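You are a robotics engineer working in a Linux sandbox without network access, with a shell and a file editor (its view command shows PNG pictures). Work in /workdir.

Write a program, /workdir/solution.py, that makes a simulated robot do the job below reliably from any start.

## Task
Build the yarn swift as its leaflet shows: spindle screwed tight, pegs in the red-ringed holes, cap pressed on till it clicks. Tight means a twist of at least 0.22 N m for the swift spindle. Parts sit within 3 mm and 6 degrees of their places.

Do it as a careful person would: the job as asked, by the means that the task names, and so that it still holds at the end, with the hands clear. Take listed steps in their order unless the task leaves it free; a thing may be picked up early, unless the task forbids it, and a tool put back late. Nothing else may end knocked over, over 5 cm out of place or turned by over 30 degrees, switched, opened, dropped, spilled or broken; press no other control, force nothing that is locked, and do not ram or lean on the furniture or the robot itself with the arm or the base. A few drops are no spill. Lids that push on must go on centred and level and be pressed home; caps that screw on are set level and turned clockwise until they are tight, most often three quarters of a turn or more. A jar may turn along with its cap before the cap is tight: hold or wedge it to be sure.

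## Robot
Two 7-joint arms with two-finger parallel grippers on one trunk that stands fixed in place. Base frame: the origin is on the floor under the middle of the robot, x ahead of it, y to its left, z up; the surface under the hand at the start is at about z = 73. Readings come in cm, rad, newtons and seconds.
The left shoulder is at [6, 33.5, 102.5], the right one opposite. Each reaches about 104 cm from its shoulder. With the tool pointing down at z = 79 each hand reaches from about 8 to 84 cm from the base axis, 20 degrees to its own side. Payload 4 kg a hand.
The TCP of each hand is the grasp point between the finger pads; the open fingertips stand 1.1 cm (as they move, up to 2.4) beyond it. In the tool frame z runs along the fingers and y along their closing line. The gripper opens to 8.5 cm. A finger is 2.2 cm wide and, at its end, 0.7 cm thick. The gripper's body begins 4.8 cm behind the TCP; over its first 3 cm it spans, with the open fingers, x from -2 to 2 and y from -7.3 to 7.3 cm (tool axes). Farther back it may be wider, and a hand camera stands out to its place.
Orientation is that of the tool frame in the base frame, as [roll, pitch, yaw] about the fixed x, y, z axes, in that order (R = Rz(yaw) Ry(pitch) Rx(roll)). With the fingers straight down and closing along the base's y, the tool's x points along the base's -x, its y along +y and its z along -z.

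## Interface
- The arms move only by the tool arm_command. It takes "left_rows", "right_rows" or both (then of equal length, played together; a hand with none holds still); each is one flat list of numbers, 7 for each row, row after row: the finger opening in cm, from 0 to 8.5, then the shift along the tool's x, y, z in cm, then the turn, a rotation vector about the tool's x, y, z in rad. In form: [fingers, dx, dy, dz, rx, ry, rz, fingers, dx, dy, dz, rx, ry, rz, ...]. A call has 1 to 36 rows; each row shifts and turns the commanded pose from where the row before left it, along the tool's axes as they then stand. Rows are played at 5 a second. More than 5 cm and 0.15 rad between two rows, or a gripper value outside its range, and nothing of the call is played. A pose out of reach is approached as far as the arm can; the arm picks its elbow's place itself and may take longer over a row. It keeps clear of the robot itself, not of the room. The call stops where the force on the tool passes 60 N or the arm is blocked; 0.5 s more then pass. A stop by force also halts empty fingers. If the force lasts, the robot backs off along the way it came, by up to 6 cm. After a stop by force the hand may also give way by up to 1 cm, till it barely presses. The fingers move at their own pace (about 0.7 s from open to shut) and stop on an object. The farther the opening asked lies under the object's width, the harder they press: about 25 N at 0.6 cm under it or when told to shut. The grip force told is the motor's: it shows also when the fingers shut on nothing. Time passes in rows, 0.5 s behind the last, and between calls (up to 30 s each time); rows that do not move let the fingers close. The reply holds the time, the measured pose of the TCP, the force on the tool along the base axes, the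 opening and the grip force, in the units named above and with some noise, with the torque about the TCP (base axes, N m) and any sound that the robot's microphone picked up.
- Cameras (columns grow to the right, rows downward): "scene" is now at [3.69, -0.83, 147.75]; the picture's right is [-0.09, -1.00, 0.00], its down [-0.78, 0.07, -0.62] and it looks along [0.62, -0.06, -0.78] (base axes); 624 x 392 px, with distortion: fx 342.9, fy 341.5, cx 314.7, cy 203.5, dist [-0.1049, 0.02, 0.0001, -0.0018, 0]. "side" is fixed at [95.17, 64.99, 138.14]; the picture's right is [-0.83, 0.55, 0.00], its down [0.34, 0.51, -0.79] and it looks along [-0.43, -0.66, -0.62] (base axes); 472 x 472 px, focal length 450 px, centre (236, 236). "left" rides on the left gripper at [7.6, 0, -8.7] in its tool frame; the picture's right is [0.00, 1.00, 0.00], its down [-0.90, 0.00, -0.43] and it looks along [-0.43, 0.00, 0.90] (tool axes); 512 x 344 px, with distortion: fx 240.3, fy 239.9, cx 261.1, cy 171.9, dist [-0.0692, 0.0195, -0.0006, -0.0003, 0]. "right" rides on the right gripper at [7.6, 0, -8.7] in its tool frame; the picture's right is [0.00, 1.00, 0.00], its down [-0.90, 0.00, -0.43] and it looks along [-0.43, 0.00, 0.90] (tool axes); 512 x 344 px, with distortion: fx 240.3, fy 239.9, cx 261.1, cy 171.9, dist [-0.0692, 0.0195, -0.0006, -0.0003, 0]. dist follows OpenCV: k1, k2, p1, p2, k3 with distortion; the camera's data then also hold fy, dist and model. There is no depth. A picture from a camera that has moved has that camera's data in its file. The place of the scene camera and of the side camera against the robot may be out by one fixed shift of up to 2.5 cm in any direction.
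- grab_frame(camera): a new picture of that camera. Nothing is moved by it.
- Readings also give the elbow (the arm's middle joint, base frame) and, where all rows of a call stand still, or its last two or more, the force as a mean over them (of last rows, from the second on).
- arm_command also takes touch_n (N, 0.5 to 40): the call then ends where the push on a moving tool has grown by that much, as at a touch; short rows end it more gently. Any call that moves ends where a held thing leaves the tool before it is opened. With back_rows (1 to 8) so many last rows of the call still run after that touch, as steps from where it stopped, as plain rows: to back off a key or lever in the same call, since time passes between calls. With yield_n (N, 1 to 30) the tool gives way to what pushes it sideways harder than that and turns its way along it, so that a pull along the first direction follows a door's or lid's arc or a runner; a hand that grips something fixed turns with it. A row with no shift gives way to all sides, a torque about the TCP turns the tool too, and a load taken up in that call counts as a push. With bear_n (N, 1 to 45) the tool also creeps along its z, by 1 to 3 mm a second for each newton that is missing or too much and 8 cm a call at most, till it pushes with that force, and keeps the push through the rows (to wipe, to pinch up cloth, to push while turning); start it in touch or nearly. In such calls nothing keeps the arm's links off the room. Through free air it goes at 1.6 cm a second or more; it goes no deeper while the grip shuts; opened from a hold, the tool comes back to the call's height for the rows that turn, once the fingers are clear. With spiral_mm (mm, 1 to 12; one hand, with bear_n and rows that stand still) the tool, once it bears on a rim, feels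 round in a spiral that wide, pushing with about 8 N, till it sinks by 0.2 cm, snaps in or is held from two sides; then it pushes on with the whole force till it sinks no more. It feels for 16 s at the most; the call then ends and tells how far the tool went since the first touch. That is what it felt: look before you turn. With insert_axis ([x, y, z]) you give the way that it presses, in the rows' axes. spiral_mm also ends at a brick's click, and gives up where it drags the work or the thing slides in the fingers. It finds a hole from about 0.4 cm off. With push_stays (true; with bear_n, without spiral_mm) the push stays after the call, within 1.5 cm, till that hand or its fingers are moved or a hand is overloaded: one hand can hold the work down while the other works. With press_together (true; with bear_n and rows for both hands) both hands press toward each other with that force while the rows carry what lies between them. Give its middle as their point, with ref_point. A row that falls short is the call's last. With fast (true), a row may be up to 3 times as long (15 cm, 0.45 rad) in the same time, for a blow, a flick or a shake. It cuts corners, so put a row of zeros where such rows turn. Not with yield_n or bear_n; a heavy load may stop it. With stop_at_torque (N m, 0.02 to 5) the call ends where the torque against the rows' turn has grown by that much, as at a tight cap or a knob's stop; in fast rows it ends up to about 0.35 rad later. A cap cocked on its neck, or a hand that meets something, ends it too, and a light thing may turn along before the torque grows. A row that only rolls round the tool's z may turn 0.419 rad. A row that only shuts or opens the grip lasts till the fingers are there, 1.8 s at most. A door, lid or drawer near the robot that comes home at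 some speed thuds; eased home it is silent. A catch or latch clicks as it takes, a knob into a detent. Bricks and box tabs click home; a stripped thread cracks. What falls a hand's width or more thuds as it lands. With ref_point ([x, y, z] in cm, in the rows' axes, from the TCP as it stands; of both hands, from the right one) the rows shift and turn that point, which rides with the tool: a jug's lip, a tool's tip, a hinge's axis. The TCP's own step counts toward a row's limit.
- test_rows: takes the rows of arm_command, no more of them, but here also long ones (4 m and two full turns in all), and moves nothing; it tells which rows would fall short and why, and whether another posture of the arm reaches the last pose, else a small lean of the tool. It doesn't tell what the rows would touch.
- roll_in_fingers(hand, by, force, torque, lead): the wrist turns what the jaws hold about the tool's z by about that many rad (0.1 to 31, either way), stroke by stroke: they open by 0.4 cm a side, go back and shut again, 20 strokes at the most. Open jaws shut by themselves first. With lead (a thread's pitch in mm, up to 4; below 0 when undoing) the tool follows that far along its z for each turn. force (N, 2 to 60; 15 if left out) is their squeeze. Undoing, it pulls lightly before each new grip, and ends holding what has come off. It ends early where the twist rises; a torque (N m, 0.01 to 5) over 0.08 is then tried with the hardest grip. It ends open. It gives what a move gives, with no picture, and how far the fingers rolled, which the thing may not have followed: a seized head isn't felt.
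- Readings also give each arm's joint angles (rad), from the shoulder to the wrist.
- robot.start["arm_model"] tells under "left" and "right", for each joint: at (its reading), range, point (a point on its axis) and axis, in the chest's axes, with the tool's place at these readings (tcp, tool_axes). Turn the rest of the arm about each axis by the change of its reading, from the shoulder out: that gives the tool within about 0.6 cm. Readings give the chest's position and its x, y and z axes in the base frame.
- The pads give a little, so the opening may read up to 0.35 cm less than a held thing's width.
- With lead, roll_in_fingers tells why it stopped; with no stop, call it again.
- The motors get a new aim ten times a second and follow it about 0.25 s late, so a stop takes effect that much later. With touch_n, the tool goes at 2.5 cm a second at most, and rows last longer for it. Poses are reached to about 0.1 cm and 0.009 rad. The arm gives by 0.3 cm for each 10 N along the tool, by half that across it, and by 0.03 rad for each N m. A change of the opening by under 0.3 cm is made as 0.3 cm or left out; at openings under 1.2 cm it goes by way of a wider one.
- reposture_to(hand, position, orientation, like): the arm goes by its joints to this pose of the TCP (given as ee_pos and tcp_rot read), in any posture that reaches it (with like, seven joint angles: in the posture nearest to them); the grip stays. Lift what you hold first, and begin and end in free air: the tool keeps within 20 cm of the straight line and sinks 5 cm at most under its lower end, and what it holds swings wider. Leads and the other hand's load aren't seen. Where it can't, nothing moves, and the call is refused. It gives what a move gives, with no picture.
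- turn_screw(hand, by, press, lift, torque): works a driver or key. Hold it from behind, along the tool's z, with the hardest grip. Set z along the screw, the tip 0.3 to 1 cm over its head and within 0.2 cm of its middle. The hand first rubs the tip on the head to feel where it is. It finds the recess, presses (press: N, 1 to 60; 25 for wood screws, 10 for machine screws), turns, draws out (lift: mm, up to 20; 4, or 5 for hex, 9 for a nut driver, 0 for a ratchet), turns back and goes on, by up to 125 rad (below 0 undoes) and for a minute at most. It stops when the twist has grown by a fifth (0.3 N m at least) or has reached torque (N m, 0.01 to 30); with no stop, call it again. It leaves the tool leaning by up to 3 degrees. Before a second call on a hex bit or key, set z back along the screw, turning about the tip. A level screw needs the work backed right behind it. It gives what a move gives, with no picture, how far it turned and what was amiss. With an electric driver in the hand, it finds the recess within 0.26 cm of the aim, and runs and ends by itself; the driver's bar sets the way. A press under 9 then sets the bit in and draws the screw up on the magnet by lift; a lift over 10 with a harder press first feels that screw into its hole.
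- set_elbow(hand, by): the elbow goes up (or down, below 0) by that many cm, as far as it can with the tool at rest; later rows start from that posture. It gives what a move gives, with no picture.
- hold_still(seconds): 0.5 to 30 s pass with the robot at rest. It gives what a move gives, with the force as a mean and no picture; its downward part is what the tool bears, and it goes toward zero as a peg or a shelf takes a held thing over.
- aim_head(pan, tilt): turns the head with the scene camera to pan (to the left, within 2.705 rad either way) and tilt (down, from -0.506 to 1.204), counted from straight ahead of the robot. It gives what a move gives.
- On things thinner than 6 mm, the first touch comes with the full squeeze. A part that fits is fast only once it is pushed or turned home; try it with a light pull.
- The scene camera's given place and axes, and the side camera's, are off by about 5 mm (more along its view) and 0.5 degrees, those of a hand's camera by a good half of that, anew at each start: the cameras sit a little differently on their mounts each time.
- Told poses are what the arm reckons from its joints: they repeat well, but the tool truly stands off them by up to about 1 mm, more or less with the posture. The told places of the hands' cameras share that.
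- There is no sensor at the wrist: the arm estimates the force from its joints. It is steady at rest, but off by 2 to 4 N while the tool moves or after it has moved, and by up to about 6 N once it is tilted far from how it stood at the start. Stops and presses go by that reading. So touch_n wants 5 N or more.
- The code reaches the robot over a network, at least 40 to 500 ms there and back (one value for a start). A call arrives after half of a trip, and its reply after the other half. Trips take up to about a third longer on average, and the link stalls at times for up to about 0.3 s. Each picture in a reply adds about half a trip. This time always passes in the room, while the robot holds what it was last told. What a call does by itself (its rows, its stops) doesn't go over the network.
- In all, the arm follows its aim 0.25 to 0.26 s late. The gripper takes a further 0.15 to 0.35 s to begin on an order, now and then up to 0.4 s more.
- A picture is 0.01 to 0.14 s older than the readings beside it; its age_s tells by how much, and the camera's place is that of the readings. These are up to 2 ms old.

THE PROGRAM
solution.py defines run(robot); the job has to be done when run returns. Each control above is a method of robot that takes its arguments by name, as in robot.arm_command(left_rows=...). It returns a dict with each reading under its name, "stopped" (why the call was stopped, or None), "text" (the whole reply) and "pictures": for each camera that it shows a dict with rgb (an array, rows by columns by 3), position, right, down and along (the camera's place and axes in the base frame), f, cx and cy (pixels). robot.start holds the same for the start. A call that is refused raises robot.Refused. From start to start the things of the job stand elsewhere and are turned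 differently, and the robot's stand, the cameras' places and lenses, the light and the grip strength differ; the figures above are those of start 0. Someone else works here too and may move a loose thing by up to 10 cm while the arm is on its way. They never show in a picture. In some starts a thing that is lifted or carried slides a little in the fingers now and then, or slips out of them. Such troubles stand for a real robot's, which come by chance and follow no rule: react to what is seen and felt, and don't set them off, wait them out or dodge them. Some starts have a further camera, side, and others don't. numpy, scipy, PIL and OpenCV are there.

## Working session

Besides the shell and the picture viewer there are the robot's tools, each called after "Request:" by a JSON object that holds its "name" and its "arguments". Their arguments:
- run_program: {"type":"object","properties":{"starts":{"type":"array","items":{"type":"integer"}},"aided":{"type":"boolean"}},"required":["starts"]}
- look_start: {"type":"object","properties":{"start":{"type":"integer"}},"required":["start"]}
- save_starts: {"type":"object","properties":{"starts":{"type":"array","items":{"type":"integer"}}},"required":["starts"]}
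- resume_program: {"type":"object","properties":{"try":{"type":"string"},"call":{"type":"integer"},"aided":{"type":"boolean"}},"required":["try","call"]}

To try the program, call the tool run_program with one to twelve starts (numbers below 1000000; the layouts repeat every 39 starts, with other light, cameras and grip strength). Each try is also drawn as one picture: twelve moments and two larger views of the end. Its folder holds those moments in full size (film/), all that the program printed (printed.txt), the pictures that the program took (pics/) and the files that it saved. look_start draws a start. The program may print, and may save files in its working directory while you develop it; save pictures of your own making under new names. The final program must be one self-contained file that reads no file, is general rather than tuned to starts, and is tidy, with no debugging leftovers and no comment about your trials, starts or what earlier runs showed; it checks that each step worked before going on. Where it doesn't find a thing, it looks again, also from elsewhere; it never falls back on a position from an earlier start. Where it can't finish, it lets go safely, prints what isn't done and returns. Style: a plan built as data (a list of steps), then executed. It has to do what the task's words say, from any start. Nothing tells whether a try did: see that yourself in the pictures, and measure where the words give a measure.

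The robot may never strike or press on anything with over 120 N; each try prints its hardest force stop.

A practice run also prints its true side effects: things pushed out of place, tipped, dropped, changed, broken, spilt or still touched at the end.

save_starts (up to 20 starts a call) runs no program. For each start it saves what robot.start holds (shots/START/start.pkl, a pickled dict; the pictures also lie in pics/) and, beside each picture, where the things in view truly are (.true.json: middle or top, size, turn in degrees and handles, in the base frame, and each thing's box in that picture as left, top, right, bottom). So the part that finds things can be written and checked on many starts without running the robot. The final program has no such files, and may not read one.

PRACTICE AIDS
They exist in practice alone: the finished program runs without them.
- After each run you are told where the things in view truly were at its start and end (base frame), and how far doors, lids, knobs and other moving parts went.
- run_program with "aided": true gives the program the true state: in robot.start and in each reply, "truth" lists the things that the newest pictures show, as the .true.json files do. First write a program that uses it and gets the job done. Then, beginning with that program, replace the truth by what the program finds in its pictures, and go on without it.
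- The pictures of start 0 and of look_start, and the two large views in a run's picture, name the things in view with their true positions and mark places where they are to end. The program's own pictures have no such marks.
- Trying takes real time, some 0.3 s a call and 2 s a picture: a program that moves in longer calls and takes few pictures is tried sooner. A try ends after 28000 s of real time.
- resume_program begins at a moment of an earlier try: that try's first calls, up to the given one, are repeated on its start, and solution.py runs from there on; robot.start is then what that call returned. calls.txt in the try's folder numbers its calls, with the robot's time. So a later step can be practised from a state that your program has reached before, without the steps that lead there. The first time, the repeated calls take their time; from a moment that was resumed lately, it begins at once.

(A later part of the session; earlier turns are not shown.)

```bash
cd /workdir && cat src/g_cell.py
```

```text
# ---------------------------------------------------------------- the swift

# Where a part goes (its pose on a carrier), by which fitted parts that seat is measured, and
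# the heights over the seat at which the part begins to enter, is let go, and comes to rest.
Joint = namedtuple("Joint", "carrier pose marks entry release rest", defaults=(0.0, 0.0))
BASE = ("foot", "cross bar", "spindle", "washer")
PEGS = ("peg 1", "peg 2", "peg 3", "peg 4")
ROTOR = ("dark arm", "pale arm", *PEGS, "cap")
KNOB_TOP = FOOT_HEIGHT + KNOB_HEIGHT
PIN_LEFT, CAP_AT = PIN - WASHER_HEIGHT, ARM_HEIGHT + 0.2
THREAD, THREAD_PITCH = STUD - FOOT_HEIGHT / 2, 0.125
JOINTS = {
    "cross bar": Joint("foot", flat(0, 0, 0, 90 * DEG), BASE[:1], FOOT_HEIGHT / 2),
    "spindle": Joint("foot", flat(0, 0, FOOT_HEIGHT), BASE[:2], STUD, THREAD, THREAD),
    "washer": Joint("foot", flat(0, 0, KNOB_TOP), BASE[:3], PIN, 0.6),
    "dark arm": Joint("foot", flat(0, 0, KNOB_TOP + WASHER_HEIGHT, 45 * DEG), BASE, PIN_LEFT),
    "pale arm": Joint("dark arm", flat(0, 0, 0, 90 * DEG), ("dark arm", "spindle"), PIN_LEFT - ARM_HEIGHT / 2),
    "peg 1": Joint("dark arm", flat(RING_AT, 0, ARM_HEIGHT), ("dark arm",), TENON),
    "peg 2": Joint("dark arm", flat(-RING_AT, 0, ARM_HEIGHT), ("dark arm",), TENON),
    "peg 3": Joint("dark arm", flat(0, RING_AT, ARM_HEIGHT), ("pale arm",), TENON),
    "peg 4": Joint("dark arm", flat(0, -RING_AT, ARM_HEIGHT), ("pale arm",), TENON),
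    "cap": Joint("dark arm", flat(0, 0, CAP_AT), ("pale arm", "dark arm", "spindle"), PIN_LEFT - CAP_AT),
}
PARTS = BASE + ROTOR


def kind_of(name):
    return "peg" if name in PEGS else name


def part_at(name, pose):
    return Thing(kind_of(name), SHAPES[kind_of(name)], pose)


def on_site(name):
    """A part's pose in the finished swift, against the foot."""
    return on_site(JOINTS[name].carrier) @ JOINTS[name].pose if name in JOINTS else np.eye(4)


def nearest_likeness(kind, pose, to):
    """Of the poses in which a part fills the same place as in pose, the one nearest to another."""
    yaw = yaw_of(inverse(pose) @ to)
    return pose @ turn(Z * (np.round(yaw / np.pi) * np.pi if kind in BARS else yaw))


def room_left(sites, name, points):
    """By how much a thing's points keep out of the way of the bars that are fitted before it."""
    room = np.inf
    for bar_name in BARS:
        if name not in PARTS or PARTS.index(bar_name) < max(PARTS.index(name), 1):
            local = np.abs(carry_each(inverse(sites @ on_site(bar_name)), points)[..., :2])
            gap = length(np.maximum(local - SHAPES[bar_name].high[:2], 0)).min(-1)
            needed = 2.0 if bar_name in BASE else 1.0 if name in BARS else 3.0
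            room = np.minimum(room, gap - needed)
    return room


def footprint(thing):
    points = carry(thing.pose, thing.shape.skin(1.6))
    return points[np.unique(np.round(points[:, :2] / 1.2), axis=0, return_index=True)[1]]


def site_costs(sites, things):
    """How ill each pose of the foot suits: for what lies in the way there, and for the reach."""
    costs = np.zeros(len(sites))
    for name, thing in things.items():
        if name != "foot":
            room = room_left(sites, name, footprint(thing))
            in_the_way = np.inf if name in PEGS or name not in PARTS else 6.0
            costs += np.where(room < 0, in_the_way, np.maximum(1 - room / 3, 0) ** 2)
    rings = carry_each(sites, np.array([place_of(on_site(peg)) for peg in PEGS]))
    costs += (np.maximum(rings[..., 0].max(1) - 70, 0) / 6) ** 2 + (sites[:, 1, 3] / 14) ** 2
    costs += (np.maximum(44 - sites[:, 0, 3], 0) / 6) ** 2
    ends = carry_each(sites, circle(10.0, count=4))
    return np.where(on_board(things["board"], ends, 1.0).all(1), costs, np.inf)


def board_poses(board, step, yaws):
    spots = lattice(np.arange(-26, 9, step), np.arange(-40, 41, step))
    return (board.pose @ np.array([flat(x, y, 0) for x, y in spots])[:, None]
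            @ np.array([turn(Z * yaw * DEG) for yaw in yaws])).reshape(-1, 4, 4)


# ---------------------------------------------------------------- the work place

# Where both hands look from: offset from the middle of their half of the board, yaw and lean.
STATIONS = (((-4, 0, 27), 80, 0), ((-10, 0, 25), 165, -10), ((-8, 0, 17), 100, 0))
FAR_STATIONS = (((-12, 20, 28), 170, 0), ((-12, 18, 28), 20, 10), ((-22, 0, 28), 110, 0))


class Cell:
    """The two arms, and what is known of the things on the table."""

    def __init__(self, robot):
        self.arms = left, right = Arm(robot, "left"), Arm(robot, "right")
        left.other, right.other = right, left
        self.things = {}
        self.built = []
        self.last_pick, self.failures = (None, None), Counter()
        self.floor = SURFACE_GUESS + BOARD_THICKNESS

    def free_arms(self):
        return [arm for arm in self.arms if arm.held is None]

    def holder_of(self, name):
        return next((arm for arm in self.arms if arm.held and arm.held_name == name), None)

    def all_but(self, *names):
        return [thing for name, thing in self.things.items() if name not in names]

    def relief(self, *without):
        return Relief(self.all_but(*without), self.floor - BOARD_THICKNESS)

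    def seat(self, name):
        """Where a part belongs, as the swift now stands or is going to."""
        carrier = JOINTS[name].carrier
        return (self.things[carrier].pose if carrier in self.built else self.seat(carrier)) @ JOINTS[name].pose

    def move_built(self, name, motion):
        """Books a level motion of a fitted part: its group follows, and the other keeps to the axis."""
        group, hub = BASE if name in BASE else ROTOR, place_of(self.things["foot"].pose)
        along = shift((carry(motion, hub) - hub) * [1, 1, 0])
        turned_along = along @ shift(hub) @ turn(Z * yaw_of(motion)) @ shift(-hub)
        for part in self.built:
            thing = self.things[part]
            self.things[part] = thing.at((turned_along if part in group else along) @ thing.pose)

    # ------------------------------------------------------------ moving

    def rest_pose(self, arm):
        return pointing((43, arm.sign * 46, self.floor + 26), arm.sign * 120 * DEG)

    def travel(self, arm, goal):
        """Takes the hand over things to the goal; the other one gives way if it must."""
        if arm.held is None and arm.contorted():
            self.park(arm)
        relief = self.relief()
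        poses = route(arm, goal, relief)
        for giving_way in (arm.other, arm):
            if poses is None and (giving_way is arm or giving_way.held is None):
                self.park(giving_way)
            poses = poses or route(arm, goal, relief, DETOURS)
        if poses is None:
            raise Setback(f"the {arm.side} hand has no free way")
        if not fly({arm: poses}):
            raise Setback(f"the {arm.side} hand did not get there ({arm.stopped or 'out of reach'})")

    def park(self, arm):
        """Takes a hand out of the way, into an easy posture."""
        goal = self.rest_pose(arm)
        if length(place_of(arm.pose - goal)) > 1:
            poses = route(arm, goal, self.relief(), DETOURS)
            fly({arm: poses or sweep(arm.aim, raised(arm.aim, max(goal[2, 3] + 6 - arm.aim[2, 3], 0)))})
        arm.unwind(goal)

    # ------------------------------------------------------------ looking

    def look_from(self, centres, offset, yaw, lean):
        """One view from each free hand, in mirrored poses beside the two centres."""
        relief, moves = self.relief(), {}
        for arm, centre in zip(self.arms, centres):
            if arm.held is None:
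                goal = pointing(centre + np.multiply(offset, (1, arm.sign, 1)), arm.sign * yaw * DEG,
                                lean * DEG, arm.sign * yaw * DEG)
                arm.opening = FULL_OPENING
                if arm.pose[2, 3] > self.floor + 22:
                    arm.unwind(goal)
                moves[arm] = route(arm, goal, relief) or [arm.aim]
        fly(moves)
        return [arm.look() for arm in moves]

    def halves(self):
        return carry(self.things["board"].pose, [(-8, 22, 0), (-8, -22, 0)])

    def survey(self):
        """Finds the board, learns how the cameras sit on the hands, and finds all the parts."""
        self.things = {}
        high = self.floor + 33
        fly({arm: sweep(arm.aim, raised(arm.aim, max(high - arm.aim[2, 3], 0))) for arm in self.arms})
        pairs, board = [], None
        for x, yaw, lean in ((46, 20, 12), (52, 90, 0), (40, 40, 25)):
            pairs.append(self.look_from(np.zeros((2, 3)), (x, 26, high), yaw, lean))
            board = find_board(sum(pairs, []), self.floor)
            if board:
                break
        if board is None:
            raise Setback("the green board does not show")
        self.set_board(board)
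        pairs += [self.look_from(self.halves(), *station) for station in STATIONS]
        by_hand, views = list(zip(*pairs)), sum(pairs, [])
        self.set_mounts(by_hand, [rough_mount(own) for own in by_hand])
        self.find_loose(BARS, views)
        bars = [self.things[name] for name in BARS if name in self.things]
        mounts, higher = calibrate(by_hand, bars, [self.things["leaflet"]])
        self.set_mounts(by_hand, mounts)
        self.floor += higher
        self.things = {}
        self.set_board(find_board(views, self.floor) or board)
        self.find_loose(BARS + PEGS + ("washer", "spindle", "cap"), views)

    def set_mounts(self, views_by_hand, mounts):
        for arm, views, mount in zip(self.arms, views_by_hand, mounts):
            arm.mount = mount
            for view in views:
                view.mount = mount

    def set_board(self, board):
        self.things["board"] = board
        self.things["leaflet"] = part_at("leaflet", board.pose @ shift(LEAFLET_AT))

    def find_loose(self, names, views):
        for name in names:
            found = find(kind_of(name), views, self.things["board"], self.all_but("board", name))
            if found:
                self.things[name] = found

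    def locate(self, name, views):
        """Measures a part, with all that is fixed to it. Tells whether it is still about where it was."""
        group = [part for part in self.built if (part in BASE) == (name in BASE)] if name in self.built else [name]
        spread = (0.5, 0.5, 0.1 if name in self.built else 0, 0, 0, 0.06)
        things = [self.things[part] for part in group]
        motion, share, amount = refit(things, views, self.all_but(*group), spread, (12, 4, 3, 2))
        if share < (0.45 if name in self.built else least_share(kind_of(name))) or amount < 20:
            return False
        if name in self.built:
            self.move_built(name, motion)
        else:
            self.things[name] = self.things[name].at(motion @ self.things[name].pose)
        return True

    def turns_out_reversed(self, name, view):
        """Whether a close view shows a turned part the other way round. If so, books it so."""
        part = self.things[name]
        middle = shift(Z * BODIES[part.kind][1])
        rival = part.at(part.pose @ middle @ turn(Y * np.pi) @ inverse(middle))
        own, other = (fitted(thing, [view], self.all_but(name), (4, 3, 2)) for thing in (part, rival))
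        if other.merit > 1.15 * own.merit:
            self.things[name] = other.thing
        return self.things[name] is not part

    def is_seated(self, name, views):
        """Whether a part that is lost from sight stands in its seat. If so, books it as fitted."""
        if name in JOINTS and set(PARTS[:PARTS.index(name)]) <= set(self.built):
            for height in {0.0, JOINTS[name].rest}:
                with suppress(Setback):
                    self.confirm(name, views[-2:], height)
                    return True
                self.things.pop(name, None)
        return False

    def in_view(self, name, views):
        """Whether much of a part would show in the views, if it were where it is booked."""
        part, others = self.things[name], self.all_but(name)
        return sum(visible_edges(view, part, view.hands + others)[3].sum() for view in views) > 30

    def find_again(self, name, views):
        """Measures a part or, if it has left its place, seeks it all over the views. Tells whether it was found."""
        if name in self.things and not self.in_view(name, views):
            return False
        if self.locate(name, views) if name in self.things else self.is_seated(name, views):
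            return True
        board, kind = self.things["board"], kind_of(name)
        if name in self.built:
            last = self.things[name].pose
            found = find(kind, views, board, self.all_but("board", *self.built), last[2, 3] - self.floor)
            if found:
                self.move_built(name, nearest_likeness(kind, found.pose, last) @ inverse(last))
        else:
            found = find(kind, views, board, self.all_but("board", name))
            if found:
                self.things[name] = found
        return found is not None

    def search(self, names, places=()):
        """Looks for parts: near these places and where they were last, then over the board, then round it."""
        def near(target):
            arms = sorted(self.free_arms(), key=lambda arm: -arm.sign * target[1])
            return list(islice((arm.look() for arm in arms if self.watch(arm, target, (10, 25, 40), (28, 34))), 1))

        def lookouts():
            yield from map(near, places)
            for name in names[::-1]:
                if name in missing and name in self.things:
                    yield near(place_of(self.things[name].pose))
            for arm in self.arms:
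                self.park(arm)
            for station in STATIONS + FAR_STATIONS:
                yield self.look_from(self.halves(), *station)

        missing, views = list(names), []
        for new in filter(None, lookouts()):
            views += new
            missing = [name for name in missing if not self.find_again(name, views)]
            if not missing:
                return
        raise Setback(f"the {missing[0]} does not show anywhere")

    def watch(self, arm, target, leans=(32, 45, 58), distances=(19, 23, 28, 33)):
        """Brings the hand's camera to where it sees the target well."""
        blockers = arm.other.body()[:2]
        blockers += [thing for thing in self.things.values() if thing.distance(target[None])[0] > 2.5]
        if arm.contorted():
            self.park(arm)
        arm.opening = FULL_OPENING
        relief = self.relief()
        tools = list(islice(ranked_viewpoints(arm, target, relief, blockers, leans, distances), 10))
        for bulges, tool in product((DIRECT, DETOURS), tools):
            if np.allclose(tool, arm.aim) and arm.width > FULL_OPENING - 0.2:
                return True
            poses = route(arm, tool, relief, bulges)
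            if poses and fly({arm: poses}):
                return True
        return False

    def compare(self, name, part, views, frame, spread, reach=12):
        """Measures a part, free to move by that spread in that frame, and the parts that it goes on.

        A part that no hand holds is taken to move with those. Returns its pose, or None if it is
        not there, and its seat, both in the first view's reckoning.
        """
        seat, marks = self.seat(name), JOINTS[name].marks
        spreads, sights = [], []
        part_links = [unknown(spreads, spread, frame)]
        mark_links = group_links(spreads, [self.things[mark] for mark in marks],
                                 (0.3, 0.3, 0.08, 0.002, 0.002, 0.03), seat)
        part_links += [] if self.holder_of(name) else mark_links[0]
        for n, view in enumerate(views):
            astray = [unknown(spreads, (0.15,) * 3 + (0.003,) * 3, shift(place_of(seat)), -1)] if n else []
            nearer = [] if name in BARS else [unknown(spreads, (0, 0, 0.3, 0, 0, 0), facing(view, middle_of(part)))]
            hands = [thing for thing in view.hands if thing.kind not in SHAPES]
            sights.append(Sight(view, part, hands + self.all_but(name), part_links + nearer + astray))
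            sights += [Sight(view, self.things[mark], hands + [part] + self.all_but(mark, name), links + astray)
                       for mark, links in zip(marks, mark_links)]
        values, scores = adjust(sights, spreads, (reach, 4, 3, 2, 2))
        is_part = np.array([sight.thing is part for sight in sights])
        if np.dot(scores[~is_part].sum(0), (1, -0.5)) <= 0:
            raise Setback(f"the {marks[0]} is not where it was")
        measured = seat @ twist(values[1])
        self.move_built(marks[0], measured @ inverse(seat))
        shows = np.dot(scores[is_part].sum(0), (1, -0.55 if name in BARS else -0.4)) > 0
        return moved(Sight(None, part, [], part_links), values).pose if shows else None, measured

    def measure(self, arm, views, unsure):
        """Measures how the held part sits in the fingers. Returns its seat, as the first view has it."""
        name, tool = arm.held_name, views[0].tool
        for slide in (0.75,) if unsure else (0.25, 0.75):
            pose, seat = self.compare(name, arm.held.at(tool @ arm.held.pose), views, tool @ shift(Z * 1.5),
                                      (slide, 0.04, slide, 0.008, slide / 8, 0.008), int(4 + 32 * slide))
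            if pose is not None:
                arm.held = arm.held.at(inverse(tool) @ pose)
                return seat
        raise Setback(f"the {name} does not sit in the fingers as it should")

    def confirm(self, name, views, height=0.0):
        """Checks that a part is in its seat, about that high over it, and books it as fitted.

        Returns how high it stands.
        """
        expected = part_at(name, raised(self.seat(name), height))
        pose, seat = self.compare(name, expected, views, expected.pose, (0.1, 0.1, 0.3, 0.02, 0.02, 0.02))
        self.built = [part for part in self.built if part != name]
        self.things.pop(name, None)
        if pose is None:
            raise Setback(f"the {name} does not show in its seat")
        height = np.clip(pose[2, 3] - seat[2, 3], 0, JOINTS[name].rest)
        off = inverse(raised(seat, height)) @ pose
        if length(place_of(off)) > 0.28 or length(rotation_vector(off)) > 0.1:
            self.things[name] = expected.at(pose)
            raise Setback(f"the {name} is {length(place_of(off)):.1f} cm off its seat")
        self.things[name] = expected.at(raised(self.seat(name), height))
        self.built.append(name)
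        return height

    # ------------------------------------------------------------ handling

    def pick(self, name, transfer):
        """Takes a part from where it lies and lifts it clear."""
        arm, (spin, grip) = transfer.arm, transfer.hold
        planned = self.things[name].pose @ spin @ grip
        arm.opening, arm.destination, self.last_pick = transfer.opening, None, (name, arm)
        self.travel(arm, raised(planned, HOVER))
        view = arm.look()
        if not self.locate(name, [view]):
            raise Setback(f"the {name} is not where it was")
        part = self.things[name]
        if (name == "cap" or abs(part.pose[2, 2]) < 0.5) and self.turns_out_reversed(name, view):
            raise Setback(f"the {name} lies the other way round")
        tool = part.pose @ spin @ grip
        shifted = length(place_of(tool - planned)) > 0.2
        if shifted and np.isinf(self.relief(name).crowding(tool[None], arm.opening)[0]):
            raise Setback(f"the fingers have no room beside the {name}")
        arm.go(raised(tool, HOVER - 1))
        if not arm.go(tool, step=0.5, touch_n=8) and arm.pose[2, 3] > tool[2, 3] + 0.3:
            raise Setback(f"the fingers met something above the {name}")
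        arm.fingers(WIDTHS[part.kind] - SQUEEZE)
        if not arm.grips(WIDTHS[part.kind]):
            raise Setback(f"the fingers did not close on the {name}")
        short = shift(place_of(inverse(arm.pose) @ tool) * [1, 0, 1])
        arm.held, arm.held_name = self.things.pop(name).at(short @ inverse(grip)), name
        if not arm.go(raised(arm.aim, 3.0), step=0.8):
            raise Setback(f"the {name} did not come up ({arm.stopped})")

    def let_go(self, arm):
        """Opens the fingers and lifts them off the part."""
        part, arm.held = arm.held.at(arm.pose @ arm.held.pose), None
        self.things[arm.held_name] = part
        arm.fingers(WIDTHS[part.kind] + PLAY[1])
        arm.go(raised(arm.aim, HOVER), step=1.2)

    def set_down(self, arm, goal):
        """Carries the held part to a pose on the board and leaves it there."""
        tool = goal @ inverse(arm.held.pose)
        self.travel(arm, raised(tool, 2.0))
        if not arm.go(raised(tool, -0.3), step=0.2, touch_n=6) and arm.pose[2, 3] > tool[2, 3] + 1.0:
            raise Setback(f"the {arm.held_name} met something on its way down")
        self.let_go(arm)
        self.things[arm.held_name].pose = goal

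    def line_up(self, arm, tool, seat, height):
        """Brings the held part, last seen with the tool at that pose, that high over its seat.

        Returns how far it was off to the side.
        """
        now = tool @ arm.held.pose
        goal = raised(nearest_likeness(arm.held.kind, seat, now), height)
        wanted = goal @ inverse(now) @ arm.pose
        nose, misses = carry(arm.held.pose, Z * arm.held.shape.low[2]), []
        for gain in (1.0, 0.8, 0.6):
            off, miss = inverse(arm.pose) @ wanted, carry(wanted, nose) - carry(arm.pose, nose)
            misses.append(length(miss[:2]))
            if misses[-1] < 0.04 and abs(miss[2]) < 0.2 and length(rotation_vector(off)) < 0.01:
                break
            arm.go(arm.aim @ twist(gain * np.r_[place_of(off), rotation_vector(off)]), step=0.6)
        return misses[0]
```

```bash
cd /workdir && cat src/h_job.py src/i_plan.py; cat dev/lib.py dev/x3.py dev/x1.py; cat dev/ed.py; cat src/z_dev.py dev/z_dev.py 2>/dev/null
```

```text
# ---------------------------------------------------------------- the steps

TWIST, PUSHES = 0.3, (28, 40)
# Parts that are held right over their seat, on the base's axis, and so bear being pressed on a rim.
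FELT_IN = ("spindle", "washer", "cap")
# What a hand sweeps as it rolls about its fingers, in the tool's frame.
ROLLING_HAND = Shape([rod((4.5, 2.4), (7.5, -4), (7.5, -8)), rod((10.3, -7.5), (10.3, -16)),
                      rod((4.7, -16), (4.7, -35))])


class Job(Cell):
    """The steps of the plan. Each one checks its outcome, and raises a Setback if it failed."""

    def ways(self, name, start, goals, entry=0.0):
        """How to take a part to each goal, rather with the hand that has failed less with it."""
        failed = np.array([self.failures[name, arm] for arm in self.arms])
        arm_costs = dict(zip(self.arms, np.minimum(failed - failed.min(), 3)))
        return transfers(kind_of(name), start, goals, arm_costs, self.relief(name), entry)

    def free_poses(self, name, part, site, any_way_up=False):
        """Poses on the board in which a part is out of the way, at the nearest few spots."""
        board, relief = self.things["board"], Relief(self.all_but(name), self.floor - 1)
        rests = [lying(part.kind, 0, 0, 0, 0)] if part.kind in BODIES else []
        if any_way_up or part.kind not in ("peg", "spindle"):
            rests.append(shift(-Z * part.shape.low[2]))
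        poses = np.empty((0, 4, 4))
        for step, margin in ((3.0, 2.2), (1.5, 1.2)):
            spots = board_poses(board, step, np.arange(0, 180 if name in BARS else 360, 10 * step))
            for rest in rests:
                points = carry_each(spots, footprint(part.at(rest)) * [1, 1, 0])
                fit = on_board(board, points, -1.0 if name in BARS else 3.0).all(1)
                fit &= relief.clear(points + Z * (margin / 2 + 0.1), margin)
                if site is not None:
                    fit &= room_left(site, name, points) > margin - 1.2
                poses = np.vstack([poses, spots[fit] @ rest])
            if len(poses):
                break
        middles = carry_each(poses, ((part.shape.low + part.shape.high) / 2)[None])[:, 0]
        far = length(middles - middle_of(part)) + np.maximum(middles[:, 0] - 62, 0)
        return poses[np.argsort(far)[:48]]

    def set_aside(self, name, site):
        """Lays a part out of the way, so that it can be fitted from there with one grip."""
        seat = self.seat(name) if self.built else site @ on_site(name)
        goals = self.free_poses(name, self.things[name], site)
        if not len(goals):
            raise Setback(f"there is no room to lay the {name} down")
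        there, onward = (self.ways(name, start, goals) for start in (self.things[name].pose, seat))
        costs = [first.cost + min(second.cost, 40) for first, second in zip(there, onward)]
        if not np.isfinite(min(costs)):
            raise Setback(f"no hand can take the {name} as it lies")
        way = there[np.argmin(costs)]
        self.pick(name, way)
        self.set_down(way.arm, way.goal)

    def in_the_way(self, site):
        loose = [name for name in PARTS[1:] if name in self.things and name not in self.built]
        return [name for name in loose if room_left(site, name, footprint(self.things[name])) < -0.7]

    def make_room(self, site):
        for name in self.in_the_way(site):
            self.set_aside(name, site)

    def set_out(self, name):
        """Puts the foot where there is room for the whole swift, unless it lies there already."""
        missing = [part for part in PARTS if part not in self.things]
        if missing:
            self.search(missing)
        foot = self.things[name].pose
        sites = np.vstack([foot[None], board_poses(self.things["board"], 1.5, np.arange(0, 180, 15))])
        trouble = 1.5 * (np.arange(len(sites)) > 0)
        for site in sites[np.argsort(site_costs(sites, self.things) + trouble)[:40]]:
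            if all(len(self.free_poses(part, self.things[part], site)) for part in self.in_the_way(site)):
                self.make_room(site)
                break
        costs = site_costs(sites, self.things) + trouble
        if costs.argmin() > 0:
            best = np.argsort(costs)[:6]
            ways = self.ways(name, foot, sites[best])
            way = ways[np.argmin(costs[best] + [0.3 * way.cost for way in ways])]
            if way.arm is None:
                raise Setback(f"no hand can take the {name} as it lies")
            self.pick(name, way)
            self.set_down(way.arm, way.goal)
            if not self.locate(name, [way.arm.look()]):
                raise Setback(f"the {name} is not where it was put")
        self.built = [name]

    def fetch(self, name):
        """Takes a part with a grip that can fit it, laying it down anew first if it must."""
        site, entry = self.things["foot"].pose, JOINTS[name].entry
        self.make_room(site)
        for turns_left in (3, 2, 1, 0):
            way = self.ways(name, self.things[name].pose, [self.seat(name)], entry)[0]
            if way.cost < 12 or not turns_left:
                break
            self.set_aside(name, site)
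        if way.arm is None:
            raise Setback(f"no grip serves to fit the {name}")
        self.pick(name, way)
        way.arm.destination = inverse(self.seat(name)) @ way.goal
        return way.arm

    def yields(self, arm, name):
        """Whether the arm of the swift has given way under a peg, as it does when the peg misses the hole."""
        mark, hole = JOINTS[name].marks[0], place_of(self.seat(name))
        motion, share, _ = refit([self.things[mark]], [arm.look()], self.all_but(mark),
                                 (0.15, 0.15, 0.3, 0.02, 0.02, 0.01), (16, 4, 3, 2))
        return share < 0.35 or length(carry(motion, hole) - hole) > 0.6

    def comes_along(self, name, views, rise):
        """Whether what a part goes on has risen with it, as it does when the part has caught after all."""
        mark = JOINTS[name].marks[0]
        thing, spread = self.things[mark], (0.3, 0.3, 0.1, 0.03, 0.03, 0.03)
        low, high = (refit([thing.at(raised(thing.pose, by))], views, self.all_but(mark), spread, (8, 4, 3, 2))[1]
                     for by in (0, rise))
        return high > low + 0.15

    def lower(self, arm, lookers, unsure):
        """Lines the held part up by the cameras and lowers it. If it does not go in, lifts it again."""
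        name, joint = arm.held_name, JOINTS[arm.held_name]
        for rounds in range(4):
            views = [hand.look() for hand in lookers]
            seat = self.measure(arm, views, unsure and not rounds)
            if self.line_up(arm, views[0].tool, seat, joint.entry + 0.35) < 0.12 and rounds:
                break

        def height():
            return (arm.pose @ arm.held.pose)[2, 3] - seat[2, 3]

        def sinks(push):
            arm.go(raised(arm.aim, joint.release - height() - 0.2), step=0.15, touch_n=push)
            return height() < joint.release + (0.4 if name in BARS else 0.5)

        is_in = sinks(6) or sinks(12 if name in FELT_IN else 7)
        if unsure and name in FELT_IN and not is_in:
            play({arm: [arm.aim] * 2}, bear_n=8, spiral_mm=4, insert_axis=(-arm.aim[2, :3]).tolist())
            is_in = sinks(6)
        if is_in and not (name in PEGS and self.yields(arm, name)):
            return True
        lowest = arm.pose
        arm.go(raised(arm.aim, joint.entry + 0.8 - height()), step=0.4)
        if name in FELT_IN and self.comes_along(name, [arm.look()], arm.pose[2, 3] - lowest[2, 3]):
            arm.go(lowest, step=0.15)
            return True
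        return False

    def fit(self, name):
        """Brings a part over its seat, has the other hand watch, lowers the part and lets it go."""
        if name in self.built:
            return
        arm, joint = self.holder_of(name) or self.fetch(name), JOINTS[name]
        self.travel(arm, raised(self.seat(name) @ arm.destination @ inverse(arm.held.pose), joint.entry + 1.4))
        mouth = place_of(self.seat(name)) + Z * (joint.entry + arm.held.shape.low[2] + 0.4)
        watched = self.watch(arm.other, mouth) or self.watch(arm.other, mouth, (20, 42, 64), (30, 38, 46))
        lookers = [arm, arm.other] if watched else [arm]
        for hand in self.arms:
            hand.heard_click = False
        if not any(self.lower(arm, lookers, unsure) for unsure in (False, True, True)):
            raise Setback(f"the {name} did not go in")
        self.let_go(arm)
        self.confirm(name, [arm.look(), arm.other.look()], joint.rest)

    def holds(self, arm, sweeping):
        """Grips on the ends of the base that keep clear of a rolling hand, with their costs."""
        tools = np.array([self.things[name].pose @ turn(Z * end) @ shift([8.3, 0, 0.25 + 1.1 * np.sin(tilt)])
                          @ turn(Y * tilt) @ DOWN @ turn(Z * roll) @ shift(-Z * fingertip(WIDTHS[name]))
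                          for name in BASE[:2] for end in (0, np.pi) for roll in (0, np.pi)
                          for tilt in np.arange(25, 61, 5) * DEG])
        costs, _ = hand_costs(arm, tools, self.relief(*BASE[:2]), WIDTHS["foot"] + PLAY[1], HOVER)
        points = hand_points(arm, WIDTHS["foot"])
        gaps = np.array([sweeping.distance(carry(tool, points)).min() for tool in tools])
        costs += np.where(gaps < 1.5, np.inf, 4 - gaps) - 0.15 * arm.sign * tools[:, 1, 3]
        return tools, costs

    def tighten(self, name):
        """Screws the spindle down with one hand while the other keeps the base from turning."""
        knob = raised(self.seat(name), 1.3 + fingertip(WIDTHS[name]))
        turning = np.array([pose @ DOWN for pose in likenesses(name, knob)])
        plans = []
        for arm in self.arms:
            costs, wrists = hand_costs(arm, turning, self.relief(name), WIDTHS[name] + PLAY[0], HOVER)
            costs += 0.3 * np.abs(wrists)
            holds, hold_costs = self.holds(arm.other, Thing("palm", ROLLING_HAND, turning[0]))
            plans.append((costs.min() + hold_costs.min(), arm, turning[costs.argmin()], holds[hold_costs.argmin()]))
        cost, arm, tool, hold = min(plans, key=lambda plan: plan[0])
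        if not np.isfinite(cost):
            raise Setback("the hands cannot both get at the base")
        helper, foot = arm.other, self.things["foot"]
        tool, hold = inverse(foot.pose) @ tool, inverse(foot.pose) @ hold

        def close_in(hand, grip, opening):
            hand.opening = opening
            self.travel(hand, raised(self.things["foot"].pose @ grip, HOVER))
            if not self.locate("foot", [hand.look()]):
                raise Setback("the base is not where it was")
            goal = self.things["foot"].pose @ grip
            hand.go(raised(goal, HOVER - 1))
            if not hand.go(goal, step=0.5, touch_n=8) and hand.pose[2, 3] > goal[2, 3] + 0.3:
                raise Setback("the fingers met something above the base")

        close_in(helper, hold, WIDTHS["foot"] + PLAY[1])
        helper.fingers(WIDTHS["foot"] - SQUEEZE)
        if not helper.grips(WIDTHS["foot"]):
            raise Setback("the fingers did not close on the base")
        close_in(arm, tool, WIDTHS[name] + PLAY[0])
        for _ in range(5):
            arm.call("roll_in_fingers", by=31.0, force=20, torque=TWIST, lead=10 * THREAD_PITCH)
            if arm.stopped:
                break
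        tight = "torque asked" in (arm.stopped or "")
        arm.fingers(WIDTHS[name] + PLAY[1])
        helper.fingers(WIDTHS["foot"] + PLAY[1])
        arm.go(raised(arm.aim, HOVER + 1), step=1.5)
        helper.go(raised(helper.aim, HOVER), step=1.5)
        if self.confirm(name, [arm.look(), helper.look()]) > 0.25 or not tight:
            raise Setback(f"the {name} is not tight yet")

    def press(self, name):
        """Pushes the cap home with shut fingertips, till it clicks."""
        if any(arm.heard_click for arm in self.arms):
            return
        tops = likenesses(name, raised(self.seat(name), CAP_HEIGHT))
        tools = np.vstack([tops @ turn(Y * tilt * DEG) @ DOWN @ shift(-Z * fingertip(0)) for tilt in (0, -12, 12)])
        plans = []
        for arm in self.arms:
            costs, wrists = hand_costs(arm, tools, self.relief(name), 0, HOVER)
            costs += 0.15 * np.abs(wrists - arm.joints[6]) + 0.05 * length(place_of(arm.pose - tops[0]))
            plans.append((costs.min(), arm, tools[costs.argmin()]))
        cost, arm, tool = min(plans, key=lambda plan: plan[0])
        if not np.isfinite(cost):
            raise Setback(f"no hand can get at the {name}")
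        self.travel(arm, raised(tool, 3.0))
        arm.fingers(0)
        arm.go(raised(tool, 0.6), step=0.6)
        for push in PUSHES:
            arm.go(raised(tool, -2.0), step=0.1, touch_n=push)
            arm.go(raised(tool, 0.6), step=0.6)
            if arm.heard_click:
                break
        arm.go(raised(tool, HOVER), step=1.2)
        arm.fingers(FULL_OPENING)
        self.confirm(name, [arm.look(), arm.other.look()])
        if not arm.heard_click:
            raise Setback(f"the {name} did not click")

    def inspect(self, _):
        """Looks at the whole swift from both sides, to see that nothing has come out of it."""
        hub = place_of(self.seat("cap"))
        views = [arm.look() for arm in self.arms if self.watch(arm, hub, (25, 38), (36, 42))]
        if not (views and self.locate("foot", views) and self.locate("dark arm", views)):
            raise Setback("the swift is not where it was")
        for name in (*PEGS, "cap"):
            spread = (0.1,) * 3 + (0.01,) * 3
            _, share, amount = refit([self.things[name]], views, self.all_but(name), spread, (4, 3, 2))
            if share < 0.25 and amount > 5 * share:
                self.built.remove(name)
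                del self.things[name]
                raise Setback(f"the {name} does not show in its seat")

    def stand_clear(self, _):
        for arm in self.arms:
            self.park(arm)

    def put_down(self, arm, any_way_up=False):
        """Leaves the held part on a free spot of the board. Tells whether there was one for it, as it is held."""
        part = arm.held.at(arm.pose @ arm.held.pose)
        goals = self.free_poses(arm.held_name, part, self.things["foot"].pose if self.built else None, any_way_up)
        goals = np.array([likenesses(part.kind, goal) for goal in goals]).reshape(-1, 4, 4)
        costs, _ = hand_costs(arm, goals @ inverse(arm.held.pose), self.relief(), WIDTHS[part.kind] + PLAY[1], 2.0)
        if np.isfinite(costs).any():
            self.set_down(arm, goals[costs.argmin()])
        return arm.held is None

    def give_up(self, arm):
        """Empties the hand, if need be right below where it is, and takes it away."""
        with suppress(Setback):
            if arm.held:
                self.put_down(arm, True)
        if arm.held:
            arm.go(raised(arm.aim, self.floor - arm.aim[2, 3]), step=0.4, touch_n=6)
< truncated lines 284-305 >
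...          and (doubt_all or part in (name, self.last_pick[0]) or part not in self.things)]
            self.search(sought, places)
        if self.built == ["foot"] and np.isinf(site_costs(self.things["foot"].pose[None], self.things)[0]):
            self.built = []
        for arm in self.arms:
            if arm.held and not self.put_down(arm) and arm.destination is None:
                raise Setback(f"there is no room to lay the {arm.held_name} down")


# ---------------------------------------------------------------- the plan

Step = namedtuple("Step", "action part")
PLAN = [
    Step("look_round", "parts"),
    Step("set_out", "foot"),
    Step("fit", "cross bar"),
    Step("fit", "spindle"),
    Step("tighten", "spindle"),
    Step("fit", "washer"),
    Step("fit", "dark arm"),
    Step("fit", "pale arm"),
    *(Step("fit", peg) for peg in PEGS),
    Step("fit", "cap"),
    Step("press", "cap"),
    Step("inspect", "swift"),
    Step("stand_clear", "hands"),
]
ATTEMPTS = 10


def in_words(step):
    return f"{step.part} ({step.action.replace('_', ' ')})"


def carry_out(job, steps, refusal, done=()):
    """Works through the steps, looking again after each setback. Returns those that are left."""
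    setbacks, shaken = Counter(), False
    while True:
        done = [step for step in done if step.part in job.built or step.part not in PARTS]
        left = [step for step in steps if step not in done]
        if not left or setbacks[left[0]] == ATTEMPTS:
            return left
        step = left[0]
        try:
            if shaken:
                job.recover(step.part, doubt_all=setbacks[step] % 3 == 0)
                shaken = False
            else:
                getattr(job, step.action)(step.part)
                done.append(step)
        except (Setback, refusal) as trouble:
            print(f"{in_words(step)}: {trouble}")
            setbacks[step] += 1
            shaken = True


def run(robot):
    job = Job(robot)
    left = carry_out(job, PLAN, robot.Refused)
    if left:
        print("Not done:", ", ".join(map(in_words, left)))
        for arm in job.arms:
            with suppress(Setback, robot.Refused):
                job.give_up(arm)
import pickle, glob, json, sys, os, time
sys.path.insert(0,'/workdir/dev')
from mont import mont
_src=''.join(open(f).read() for f in sorted(glob.glob('/workdir/src/*.py')))
exec(compile(_src,'src','exec'),globals())
open('/tmp/src.py','w').write(_src)
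np.set_printoptions(suppress=True,linewidth=200,precision=3)
NAMES={'swift foot':'foot','short cross bar':'cross bar','white nylon washer':'washer','dark swift arm':'dark arm','pale swift arm':'pale arm','skein peg':'peg','swift spindle':'spindle','red spindle cap':'cap','green work board':'board','yarn swift leaflet':'leaflet'}
def truth(n):
    T={}
    for f in sorted(glob.glob(f'/workdir/shots/{n%39}/pics/*.true.json')):
        for t in json.load(open(f))['things']:
            if t['name'] in NAMES: T[(t['name'],tuple(t['centre']))]=t
    out=[]
    for t in T.values():
        k=NAMES[t['name']]; x,y,z=t['centre']; yaw=t['yaw']*DEG; z0=t['foot_top_z'][0]
        if k in('board','leaflet'): yaw+=np.pi/2; z0=73.9
        if k=='peg': z0+=TENON
        P=flat(x,y,z0,yaw)
        if k=='spindle': P=flat(x,y,z)
        out.append(Thing(k,SHAPES[k],P))
    if not any(t.kind=='board' for t in out):
        p=np.array([t.pose[:2,3] for t in out if t.kind=='peg']); w=[t.pose[:2,3] for t in out if t.kind=='washer'][0]
        a=w-p.mean(0); b=WASHER_POST-PEG_SOCKETS.mean(0); yaw=np.arctan2(a[1],a[0])-np.arctan2(b[1],b[0])
        P=flat(*p.mean(0),73.9,yaw)@shift([*-PEG_SOCKETS.mean(0),0]); out.append(Thing('board',SHAPES['board'],P))
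    return out
def draw(view,things,blockers=(),scale=3,crop=True,pad=25):
    im=cv2.resize(np.clip(view.image[:,:,::-1],0,255).astype(np.uint8),None,fx=scale,fy=scale,interpolation=cv2.INTER_CUBIC)
    allp=[]
    for t in things:
        bl=[b for b in blockers if b is not t and b.pose is not t.pose]+(view.hands if t.kind!='pads' else [])
        _,px,nr,w=visible_edges(view,t,bl)
        allp.append(px)
        for p,ww in zip(px,w): cv2.circle(im,tuple(int(v) for v in np.round(((p+0.5)*scale-0.5)*16)),16,(255,255,0) if ww>0.35 else (255,0,255),-1,cv2.LINE_AA,4)
    allp=np.vstack(allp)
    if crop and len(allp):
        lo=np.maximum((allp.min(0)-pad)*scale,0).astype(int); hi=((allp.max(0)+pad)*scale).astype(int)
        im=im[lo[1]:hi[1],lo[0]:hi[0]]
    return im
def shots(run):
    return pickle.load(open(f'/workdir/runs/{run}/shots.pkl','rb'))
def pics(run):
    return pickle.load(open(f'/workdir/runs/{run}/pics.pkl','rb'))
def st(run,call):
    return pickle.load(open(f'/workdir/runs/{run}/state_{call}.pkl','rb'))
def pic(run,call,S=None,opening=8.5):
    p=[p for p in pics(run) if p['call']==call][0]
    if S is None: S=pickle.load(open(sorted(glob.glob(f'/workdir/runs/{run}/state_*.pkl'))[0],'rb'))
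    v=View(p,S['arms'][p['cam']=='right']['mount'],[]); v.hands=[Thing('fingers',finger_shape(round(opening,1)),v.tool)]; return v
def section(view,pose,xs,zs,k=60,gain=1.0):
    """picture resampled on the plane through the pose's z axis that faces the camera"""
    e=carry(inverse(pose),place_of(view.camera)); a=np.arctan2(e[1],e[0])+np.pi/2
    x,z=np.meshgrid(np.arange(xs[0],xs[1],1/k),np.arange(zs[1],zs[0],-1/k))
    px,_=view.project(carry(pose,np.dstack([x*np.cos(a),x*np.sin(a),z])))
    im=cv2.remap(view.image,px[...,0].astype('f'),px[...,1].astype('f'),cv2.INTER_CUBIC)
    im=(255*(np.clip(im*gain,0,255)/255)**0.7).astype(np.uint8)[:,:,::-1].copy()
    for X_ in np.arange(np.ceil(xs[0]*2)/2,xs[1],.5):
        for Z_ in np.arange(np.ceil(zs[0]*2)/2,zs[1],.5):
            cv2.circle(im,(int((X_-xs[0])*k),int((zs[1]-Z_)*k)),2 if X_%1==0 and Z_%1==0 else 1,(255,255,0),-1)
    for Z_ in np.arange(np.ceil(zs[0]),zs[1]): cv2.putText(im,f'{Z_:.0f}',(0,int((zs[1]-Z_)*k)),0,0.4,(0,255,255))
    return im
class R: pass
def job_from(run,call):
    S=st(run,call); r=R(); r.start=pickle.load(open('/workdir/shots/1/start.pkl','rb')); r.start['arm_model']=S['model']; r.start.setdefault('stopped',None); r.start.setdefault('text','')
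    cell=Job(r); cell.things={n:Thing(k,SHAPES[k],p) for n,(k,p) in S['things'].items()}; cell.built=S['built']; cell.floor=S['floor']
    for a,d in zip(cell.arms,S['arms']):
        a.mount,a.aim,a.opening=d['mount'],d['aim'],d['opening']; a.pose=a.aim; a.joints=a.chain.solve([a.aim])[0][0]
    return cell,S
ATTEMPTS = 3
DROPS = dict(seen=set(), rng=None)
_travel = Job.travel
def travel(self, arm, goal):
    D = DROPS
    if D['rng'] is None:
        D['rng'] = np.random.default_rng(int(abs(self.things['board'].pose[1, 3]) * 1e4)); D['first'] = FIRST[D['rng'].integers(len(FIRST))]
    rng = D['rng']
    if arm.held and arm.destination is not None and arm.held_name not in D['seen'] and PARTS.index(arm.held_name) >= PARTS.index(D['first']) and arm.held_name not in SKIP:
        D['seen'].add(arm.held_name)
        far = rng.choice([0.25, 0.6, 3.0, 6.0]); off = rng.normal(size=2) * far
        goal = shift([*off, 0]) @ goal @ turn(Z * rng.normal() * min(0.04 * far, 0.3))
        lift = max(self.relief().overlap(carry(goal, hand_points(arm, arm.width + 1))[None], 0.6)[0], 0)
        _travel(self, arm, raised(goal, lift + rng.uniform(0, 1.0)))
        print('DROP', arm.held_name, off.round(2), 'at call', COUNT[0]); note('DROP', arm.held_name, off.round(2))
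        w = WIDTHS[arm.held.kind]; arm.fingers(w + 1.2); arm.fingers(w - SQUEEZE)
        save(self, 'dropped ' + arm.held_name, [i for i, s in enumerate(PLAN) if s.part == arm.held_name][0])
        raise Setback('dropped')
    return _travel(self, arm, goal)
Job.travel = travel
FIRST = ['cross bar', 'cross bar', 'spindle', 'washer', 'dark arm', 'dark arm', 'pale arm', 'pale arm', 'peg 1']
SKIP = ['peg 2', 'peg 3']
ATTEMPTS = 7
def sub(f,a,b,n=1):
    f='/workdir/src/'+f if '/' not in f else f
    s=open(f).read(); assert s.count(a)>=1,(f,a); assert n==0 or s.count(a)==n,(f,a,s.count(a)); open(f,'w').write(s.replace(a,b))
def between(f,a,b,new):
    """replace from the start of a up to (not including) b"""
    f='/workdir/src/'+f if '/' not in f else f
    s=open(f).read(); assert s.count(a)==1,(f,a,s.count(a)); i=s.index(a); j=s.index(b,i+len(a)) if b else len(s); open(f,'w').write(s[:i]+new+s[j:])


# ================================================================ development hooks
import pickle, time as _time, base64, zlib
np.set_printoptions(suppress=True, linewidth=200, precision=3)
LOG = open('log.txt', 'w')
COUNT = [0, 0]
def note(*a):
    print(*a, file=LOG, flush=True)
def six(P):
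    return np.r_[P[:3, 3], rotation_vector(P)]
class Spy:
    def __init__(s, robot):
        s._r = robot; s.start = robot.start; s.Refused = robot.Refused; s.truth = {}; s.t = 0; s.pics = []
    def __getattr__(s, name):
        f = getattr(s._r, name)
        def call(**k):
            r = f(**k); COUNT[0] += 1
            if name == 'grab_frame':
                p = r['pictures'][k['camera']]; s.pics.append(dict(p, call=COUNT[0], cam=k['camera']))
                note(f'  #{COUNT[0]} look {k["camera"]} pic{len(s.pics)-1}')
                return r
            s.t = r.get('time', s.t); s.last = r
            sides = [h for h in ('left', 'right') if h + '_rows' in k or k.get('hand') == h] or ['left', 'right']
            o = {a: b for a, b in k.items() if not a.endswith('_rows') and a not in ('like', 'orientation', 'hand')}
            n = max([len(b) // 7 for a, b in k.items() if a.endswith('_rows')] + [0])
            for h in sides:
                if h + '_ee_pos' not in r: note(r['text']); break
                note(f'  #{COUNT[0]} t{s.t:.1f} {name[:7]} {h[0]} n{n} {o or ""} p{r[h+"_ee_pos"]} w{r[h+"_width"]} F{r[h+"_wrist_force"]} M{r[h+"_moment"]}',
                     f'q{np.round(r[h+"_joint angles"],1).tolist()}' if n > 8 or name == 'reposture_to' else '', r['stopped'] or '')
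            extra = [l for l in r['text'].split('\n') if not l.startswith(('left_', 'right_', 'time', 'chest', 'head'))]
            if extra and (o or 'heard' in r['text']): note('     >', ' | '.join(extra)[:400])
            return r
        return call
def overlay(view, things, blockers, scale=3, pad=20):
    im = cv2.resize(np.clip(view.image[:, :, ::-1], 0, 255).astype(np.uint8), None, fx=scale, fy=scale, interpolation=cv2.INTER_CUBIC)
    allp = [np.zeros((0, 2))]
    for t, bl in zip(things, blockers):
        _, px, nr, w = visible_edges(view, t, bl); allp.append(px)
        for p, ww in zip(px, w):
            cv2.circle(im, tuple(int(v) for v in np.round(((p + 0.5) * scale - 0.5) * 16)), 14, (255, 255, 0) if ww > 0.35 else (255, 0, 255), -1, cv2.LINE_AA, 4)
    allp = np.vstack(allp)
    if len(allp):
        lo = np.maximum((allp.min(0) - pad) * scale, 0).astype(int); hi = ((allp.max(0) + pad) * scale).astype(int)
        im = im[lo[1]:hi[1], lo[0]:hi[0]]
    return im
_adjust = adjust
DRAW = [None]
def adjust(sights, spreads, reaches):
    values, scores = _adjust(sights, spreads, reaches)
    if DRAW[0]:
        COUNT[1] += 1
        note(f'     fit{COUNT[1]} {DRAW[0]}', *values.round(3), ' '.join(f'{s.thing.kind[:4]}:{a:.0f}/{b:.0f}' for s, (a, b) in zip(sights, scores)))
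        for k, v in enumerate(dict.fromkeys(s.view for s in sights)):
            ss = [s for s in sights if s.view is v]
            cv2.imwrite(f'fit{COUNT[1]:03d}_{k}.jpg', overlay(v, [moved(s, values) for s in ss], [s.blockers for s in ss]))
    return values, scores
def trace(cls, name, draw=False):
    if not hasattr(cls, name): return
    f = getattr(cls, name)
    def g(self, *a, **k):
        d = ' '.join(x if isinstance(x, str) else x.side if isinstance(x, Arm) else getattr(x, 'part', '') if isinstance(x, tuple) and hasattr(x, 'part') else f'[{x.arm.side} cost {x.cost:.1f} open {x.opening:.1f}]' if isinstance(x, Transfer) else '' for x in a)
        note(f'{name} {d}'); old = DRAW[0]; DRAW[0] = name if draw else None
        try: return f(self, *a, **k)
        except Setback as e:
            note(f'  SETBACK in {name}: {e}'); raise
        finally: DRAW[0] = old
    setattr(cls, name, g)
for _n in ('survey', 'pick', 'let_go', 'park', 'watch', 'travel', 'line_up', 'search', 'set_down', 'set_aside', 'recover', 'fit', 'tighten', 'set_out', 'find_again', 'find_loose', 'lower', 'press', 'inspect', 'put_down', 'give_up'):
    trace(Job, _n)
for _n in ('locate', 'compare', 'yields', 'turns_out_reversed'):
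    trace(Job, _n, True)
def state(cell, number):
    return dict(things={n: (t.kind, t.pose) for n, t in cell.things.items()}, built=list(cell.built), floor=cell.floor, number=number,
                arms=[dict(mount=a.mount, aim=a.aim, opening=a.opening, held=a.held and (a.held.kind, a.held.pose), held_name=a.held_name, destination=a.destination) for a in cell.arms],
                model=cell.arms[0].robot.start['arm_model'], call=COUNT[0])
SEEN = {}
def save(cell, tag, number):
    note(f'=== {tag} at call {COUNT[0]}')
    for n, t in cell.things.items():
        if n != 'leaflet' and (n not in SEEN or not np.allclose(SEEN[n], t.pose)):
            note(f'      {n:10s}', t.pose[:3, 3].round(2), t.pose[:3, 2].round(2) if t.pose[2, 2] < .999 else '', round(yaw_of(t.pose) / DEG, 1)); SEEN[n] = t.pose
    pickle.dump(state(cell, number), open(f'state_{COUNT[0]}.pkl', 'wb'))
def begin(robot):
    spy = Spy(robot)
    S = pickle.loads(zlib.decompress(base64.b64decode(RESUME))) if RESUME else None
    if S:
        spy.start = dict(robot.start, arm_model=S['model']); COUNT[0] = S['call']
        spy.start.setdefault('chest position', [0, 0, 102.47]); spy.start.setdefault('chest axes', np.eye(3))
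    cell = Job(spy)
    if S:
        cell.things = {n: Thing(k, SHAPES[k], p) for n, (k, p) in S['things'].items()}; cell.built = S['built']; cell.floor = S['floor']
        for a, d in zip(cell.arms, S['arms']):
            a.mount, a.aim, a.opening, a.held_name, a.destination = d['mount'], d['aim'], d['opening'], d['held_name'], d['destination']
            a.held = d['held'] and Thing(d['held'][0], SHAPES[d['held'][0]], d['held'][1])
    return spy, cell, S['number'] if S else 0
def finish(spy):
    pickle.dump(spy.pics, open('pics.pkl', 'wb'))
STOP = None
def run(robot):
    spy, job, first = begin(robot)
    for action in {s.action for s in PLAN}:
        def wrapped(part, action=action, f=getattr(job, action)):
            f(part); save(job, f'{action} {part}', PLAN.index(Step(action, part)) + 1)
        setattr(job, action, wrapped)
    try:
        left = carry_out(job, PLAN[:STOP], robot.Refused, PLAN[:first])
        if left:
            print('Not done', left[0]); save(job, 'gave up', PLAN.index(left[0]))
            for arm in job.arms:
                with suppress(Setback, robot.Refused): job.give_up(arm)
    finally:
        finish(spy); print('sim time', spy.t, 'calls', COUNT[0])
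```

```bash
cd /workdir && sed -n 278,311p src/h_job.py; cat dev/build.py; cat dev/seat_colour.py; cat dev/lg.sh; ls runs | tail -30
```

```text
        """Empties the hand, if need be right below where it is, and takes it away."""
        with suppress(Setback):
            if arm.held:
                self.put_down(arm, True)
        if arm.held:
            arm.go(raised(arm.aim, self.floor - arm.aim[2, 3]), step=0.4, touch_n=6)
            self.let_go(arm)
        self.park(arm)

    def look_round(self, _):
        self.survey()

    def recover(self, name, doubt_all):
        """After a setback: frees the hands, and looks again for the swift and for the parts that are in doubt."""
        places = []
        self.failures[self.last_pick] += 1
        for arm in self.arms:
            if arm.held and arm.width < WIDTHS[arm.held.kind] - 0.5:
                places.append(np.r_[place_of(arm.pose @ arm.held.pose)[:2], self.floor])
                arm.held = None
            if arm.held is None and arm.width < FULL_OPENING - 1:
                arm.fingers(arm.width + 1.5)
            if arm.pose[2, 3] < self.floor + 22:
                arm.go(raised(arm.aim, 5.0), step=1.2)
        if "board" in self.things:
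            sought = [part for part in ("foot", "dark arm") if part in self.built]
            sought += [part for part in PARTS if part not in self.built and not self.holder_of(part)
                       and (doubt_all or part in (name, self.last_pick[0]) or part not in self.things)]
            self.search(sought, places)
        if self.built == ["foot"] and np.isinf(site_costs(self.things["foot"].pose[None], self.things)[0]):
            self.built = []
        for arm in self.arms:
            if arm.held and not self.put_down(arm) and arm.destination is None:
                raise Setback(f"there is no room to lay the {arm.held_name} down")
import sys, glob, base64, zlib
src=''.join(open(f).read() for f in sorted(glob.glob('/workdir/src/*.py')))
args=sys.argv[1:]
if args:
    resume=base64.b64encode(zlib.compress(open(args[1],'rb').read())).decode() if len(args)>1 else None
    src+=open('/workdir/dev/z_dev.py').read()+f'\nRESUME={resume!r}\n'+open(args[0]).read()
open('/workdir/solution.py','w').write(src)
print(len(src.splitlines()),'lines')
exec(open('/workdir/dev/lib.py').read())
from collections import defaultdict
out=defaultdict(list)
for pat in sys.argv[1:]:
  for d in sorted(glob.glob('/workdir/runs/'+pat+'*')):
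    if not os.path.exists(d+'/pics.pkl'): continue
    run=os.path.basename(d); P=pics(run)
    for m in re.finditer(r'\n=== (fit|tighten|press) ([a-z0-9 ]+) at call (\d+)',open(d+'/log.txt').read()):
        name,call=m[2],int(m[3]); S=st(run,call); things={n:Thing(k,SHAPES[k],p) for n,(k,p) in S['things'].items()}
        ps=[p for p in P if call-2<p['call']<=call]; views=[]
        if not ps: continue
        for p in ps:
            v=View(p,S['arms'][p['cam']=='right']['mount'],[]); views.append(v)
        hands=[[Thing('fingers',finger_shape(round(S['arms'][k]['opening'],1)),S['arms'][k]['aim']),Thing('palm',PALM,S['arms'][k]['aim'])] for k in (0,1)]
        for v,p in zip(views,ps):
            k=int(p['cam']=='right'); v.hands=hands[k][:1]+hands[1-k]
        c=colour_shares([things[name]],kind_of(name),views,[t for n,t in things.items() if n!=name])[0]
        out[kind_of(name)].append((round(float(c),2),run[:3]+'_'+run[9:],len(ps)))
for k,v in out.items(): print(k,len(v),'median',np.median([x[0] for x in v]),sorted(v)[:8])
#!/bin/bash
# usage: lg.sh run from-pattern [lines]
grep -v "joints allow a turn about the tool's z of: \[[-0-9., ]*\]$" /workdir/runs/$1/log.txt | sed -n "/$2/,\$p" | sed 's/; the commanded pose.*//; s/| stopped in row.*//; s/ q\[.*\] / /; s/the force on the tool changed by as much as was asked/TOUCH/; s/ (left hand)//; s/ (right hand)//; s/arm_com //' | grep -v "joints allow a turn about the tool's z of: \[[-0-9., ]*\] *$" | grep -v "^travel\|^line_up\| look " | cut -c1-230 | head -${3:-60}
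018_start16
018_start18
018_start20
018_start21
018_start24
018_start25
018_start26
019_start1
022_start1
022_start21
022_start26
022_start66
022_start67
022_start70
022_start71
022_start72
022_start73
022_start74
022_start75
022_start76
023_start40
023_start41
023_start42
023_start43
023_start44
023_start45
023_start46
023_start47
023_start48
023_start49
```

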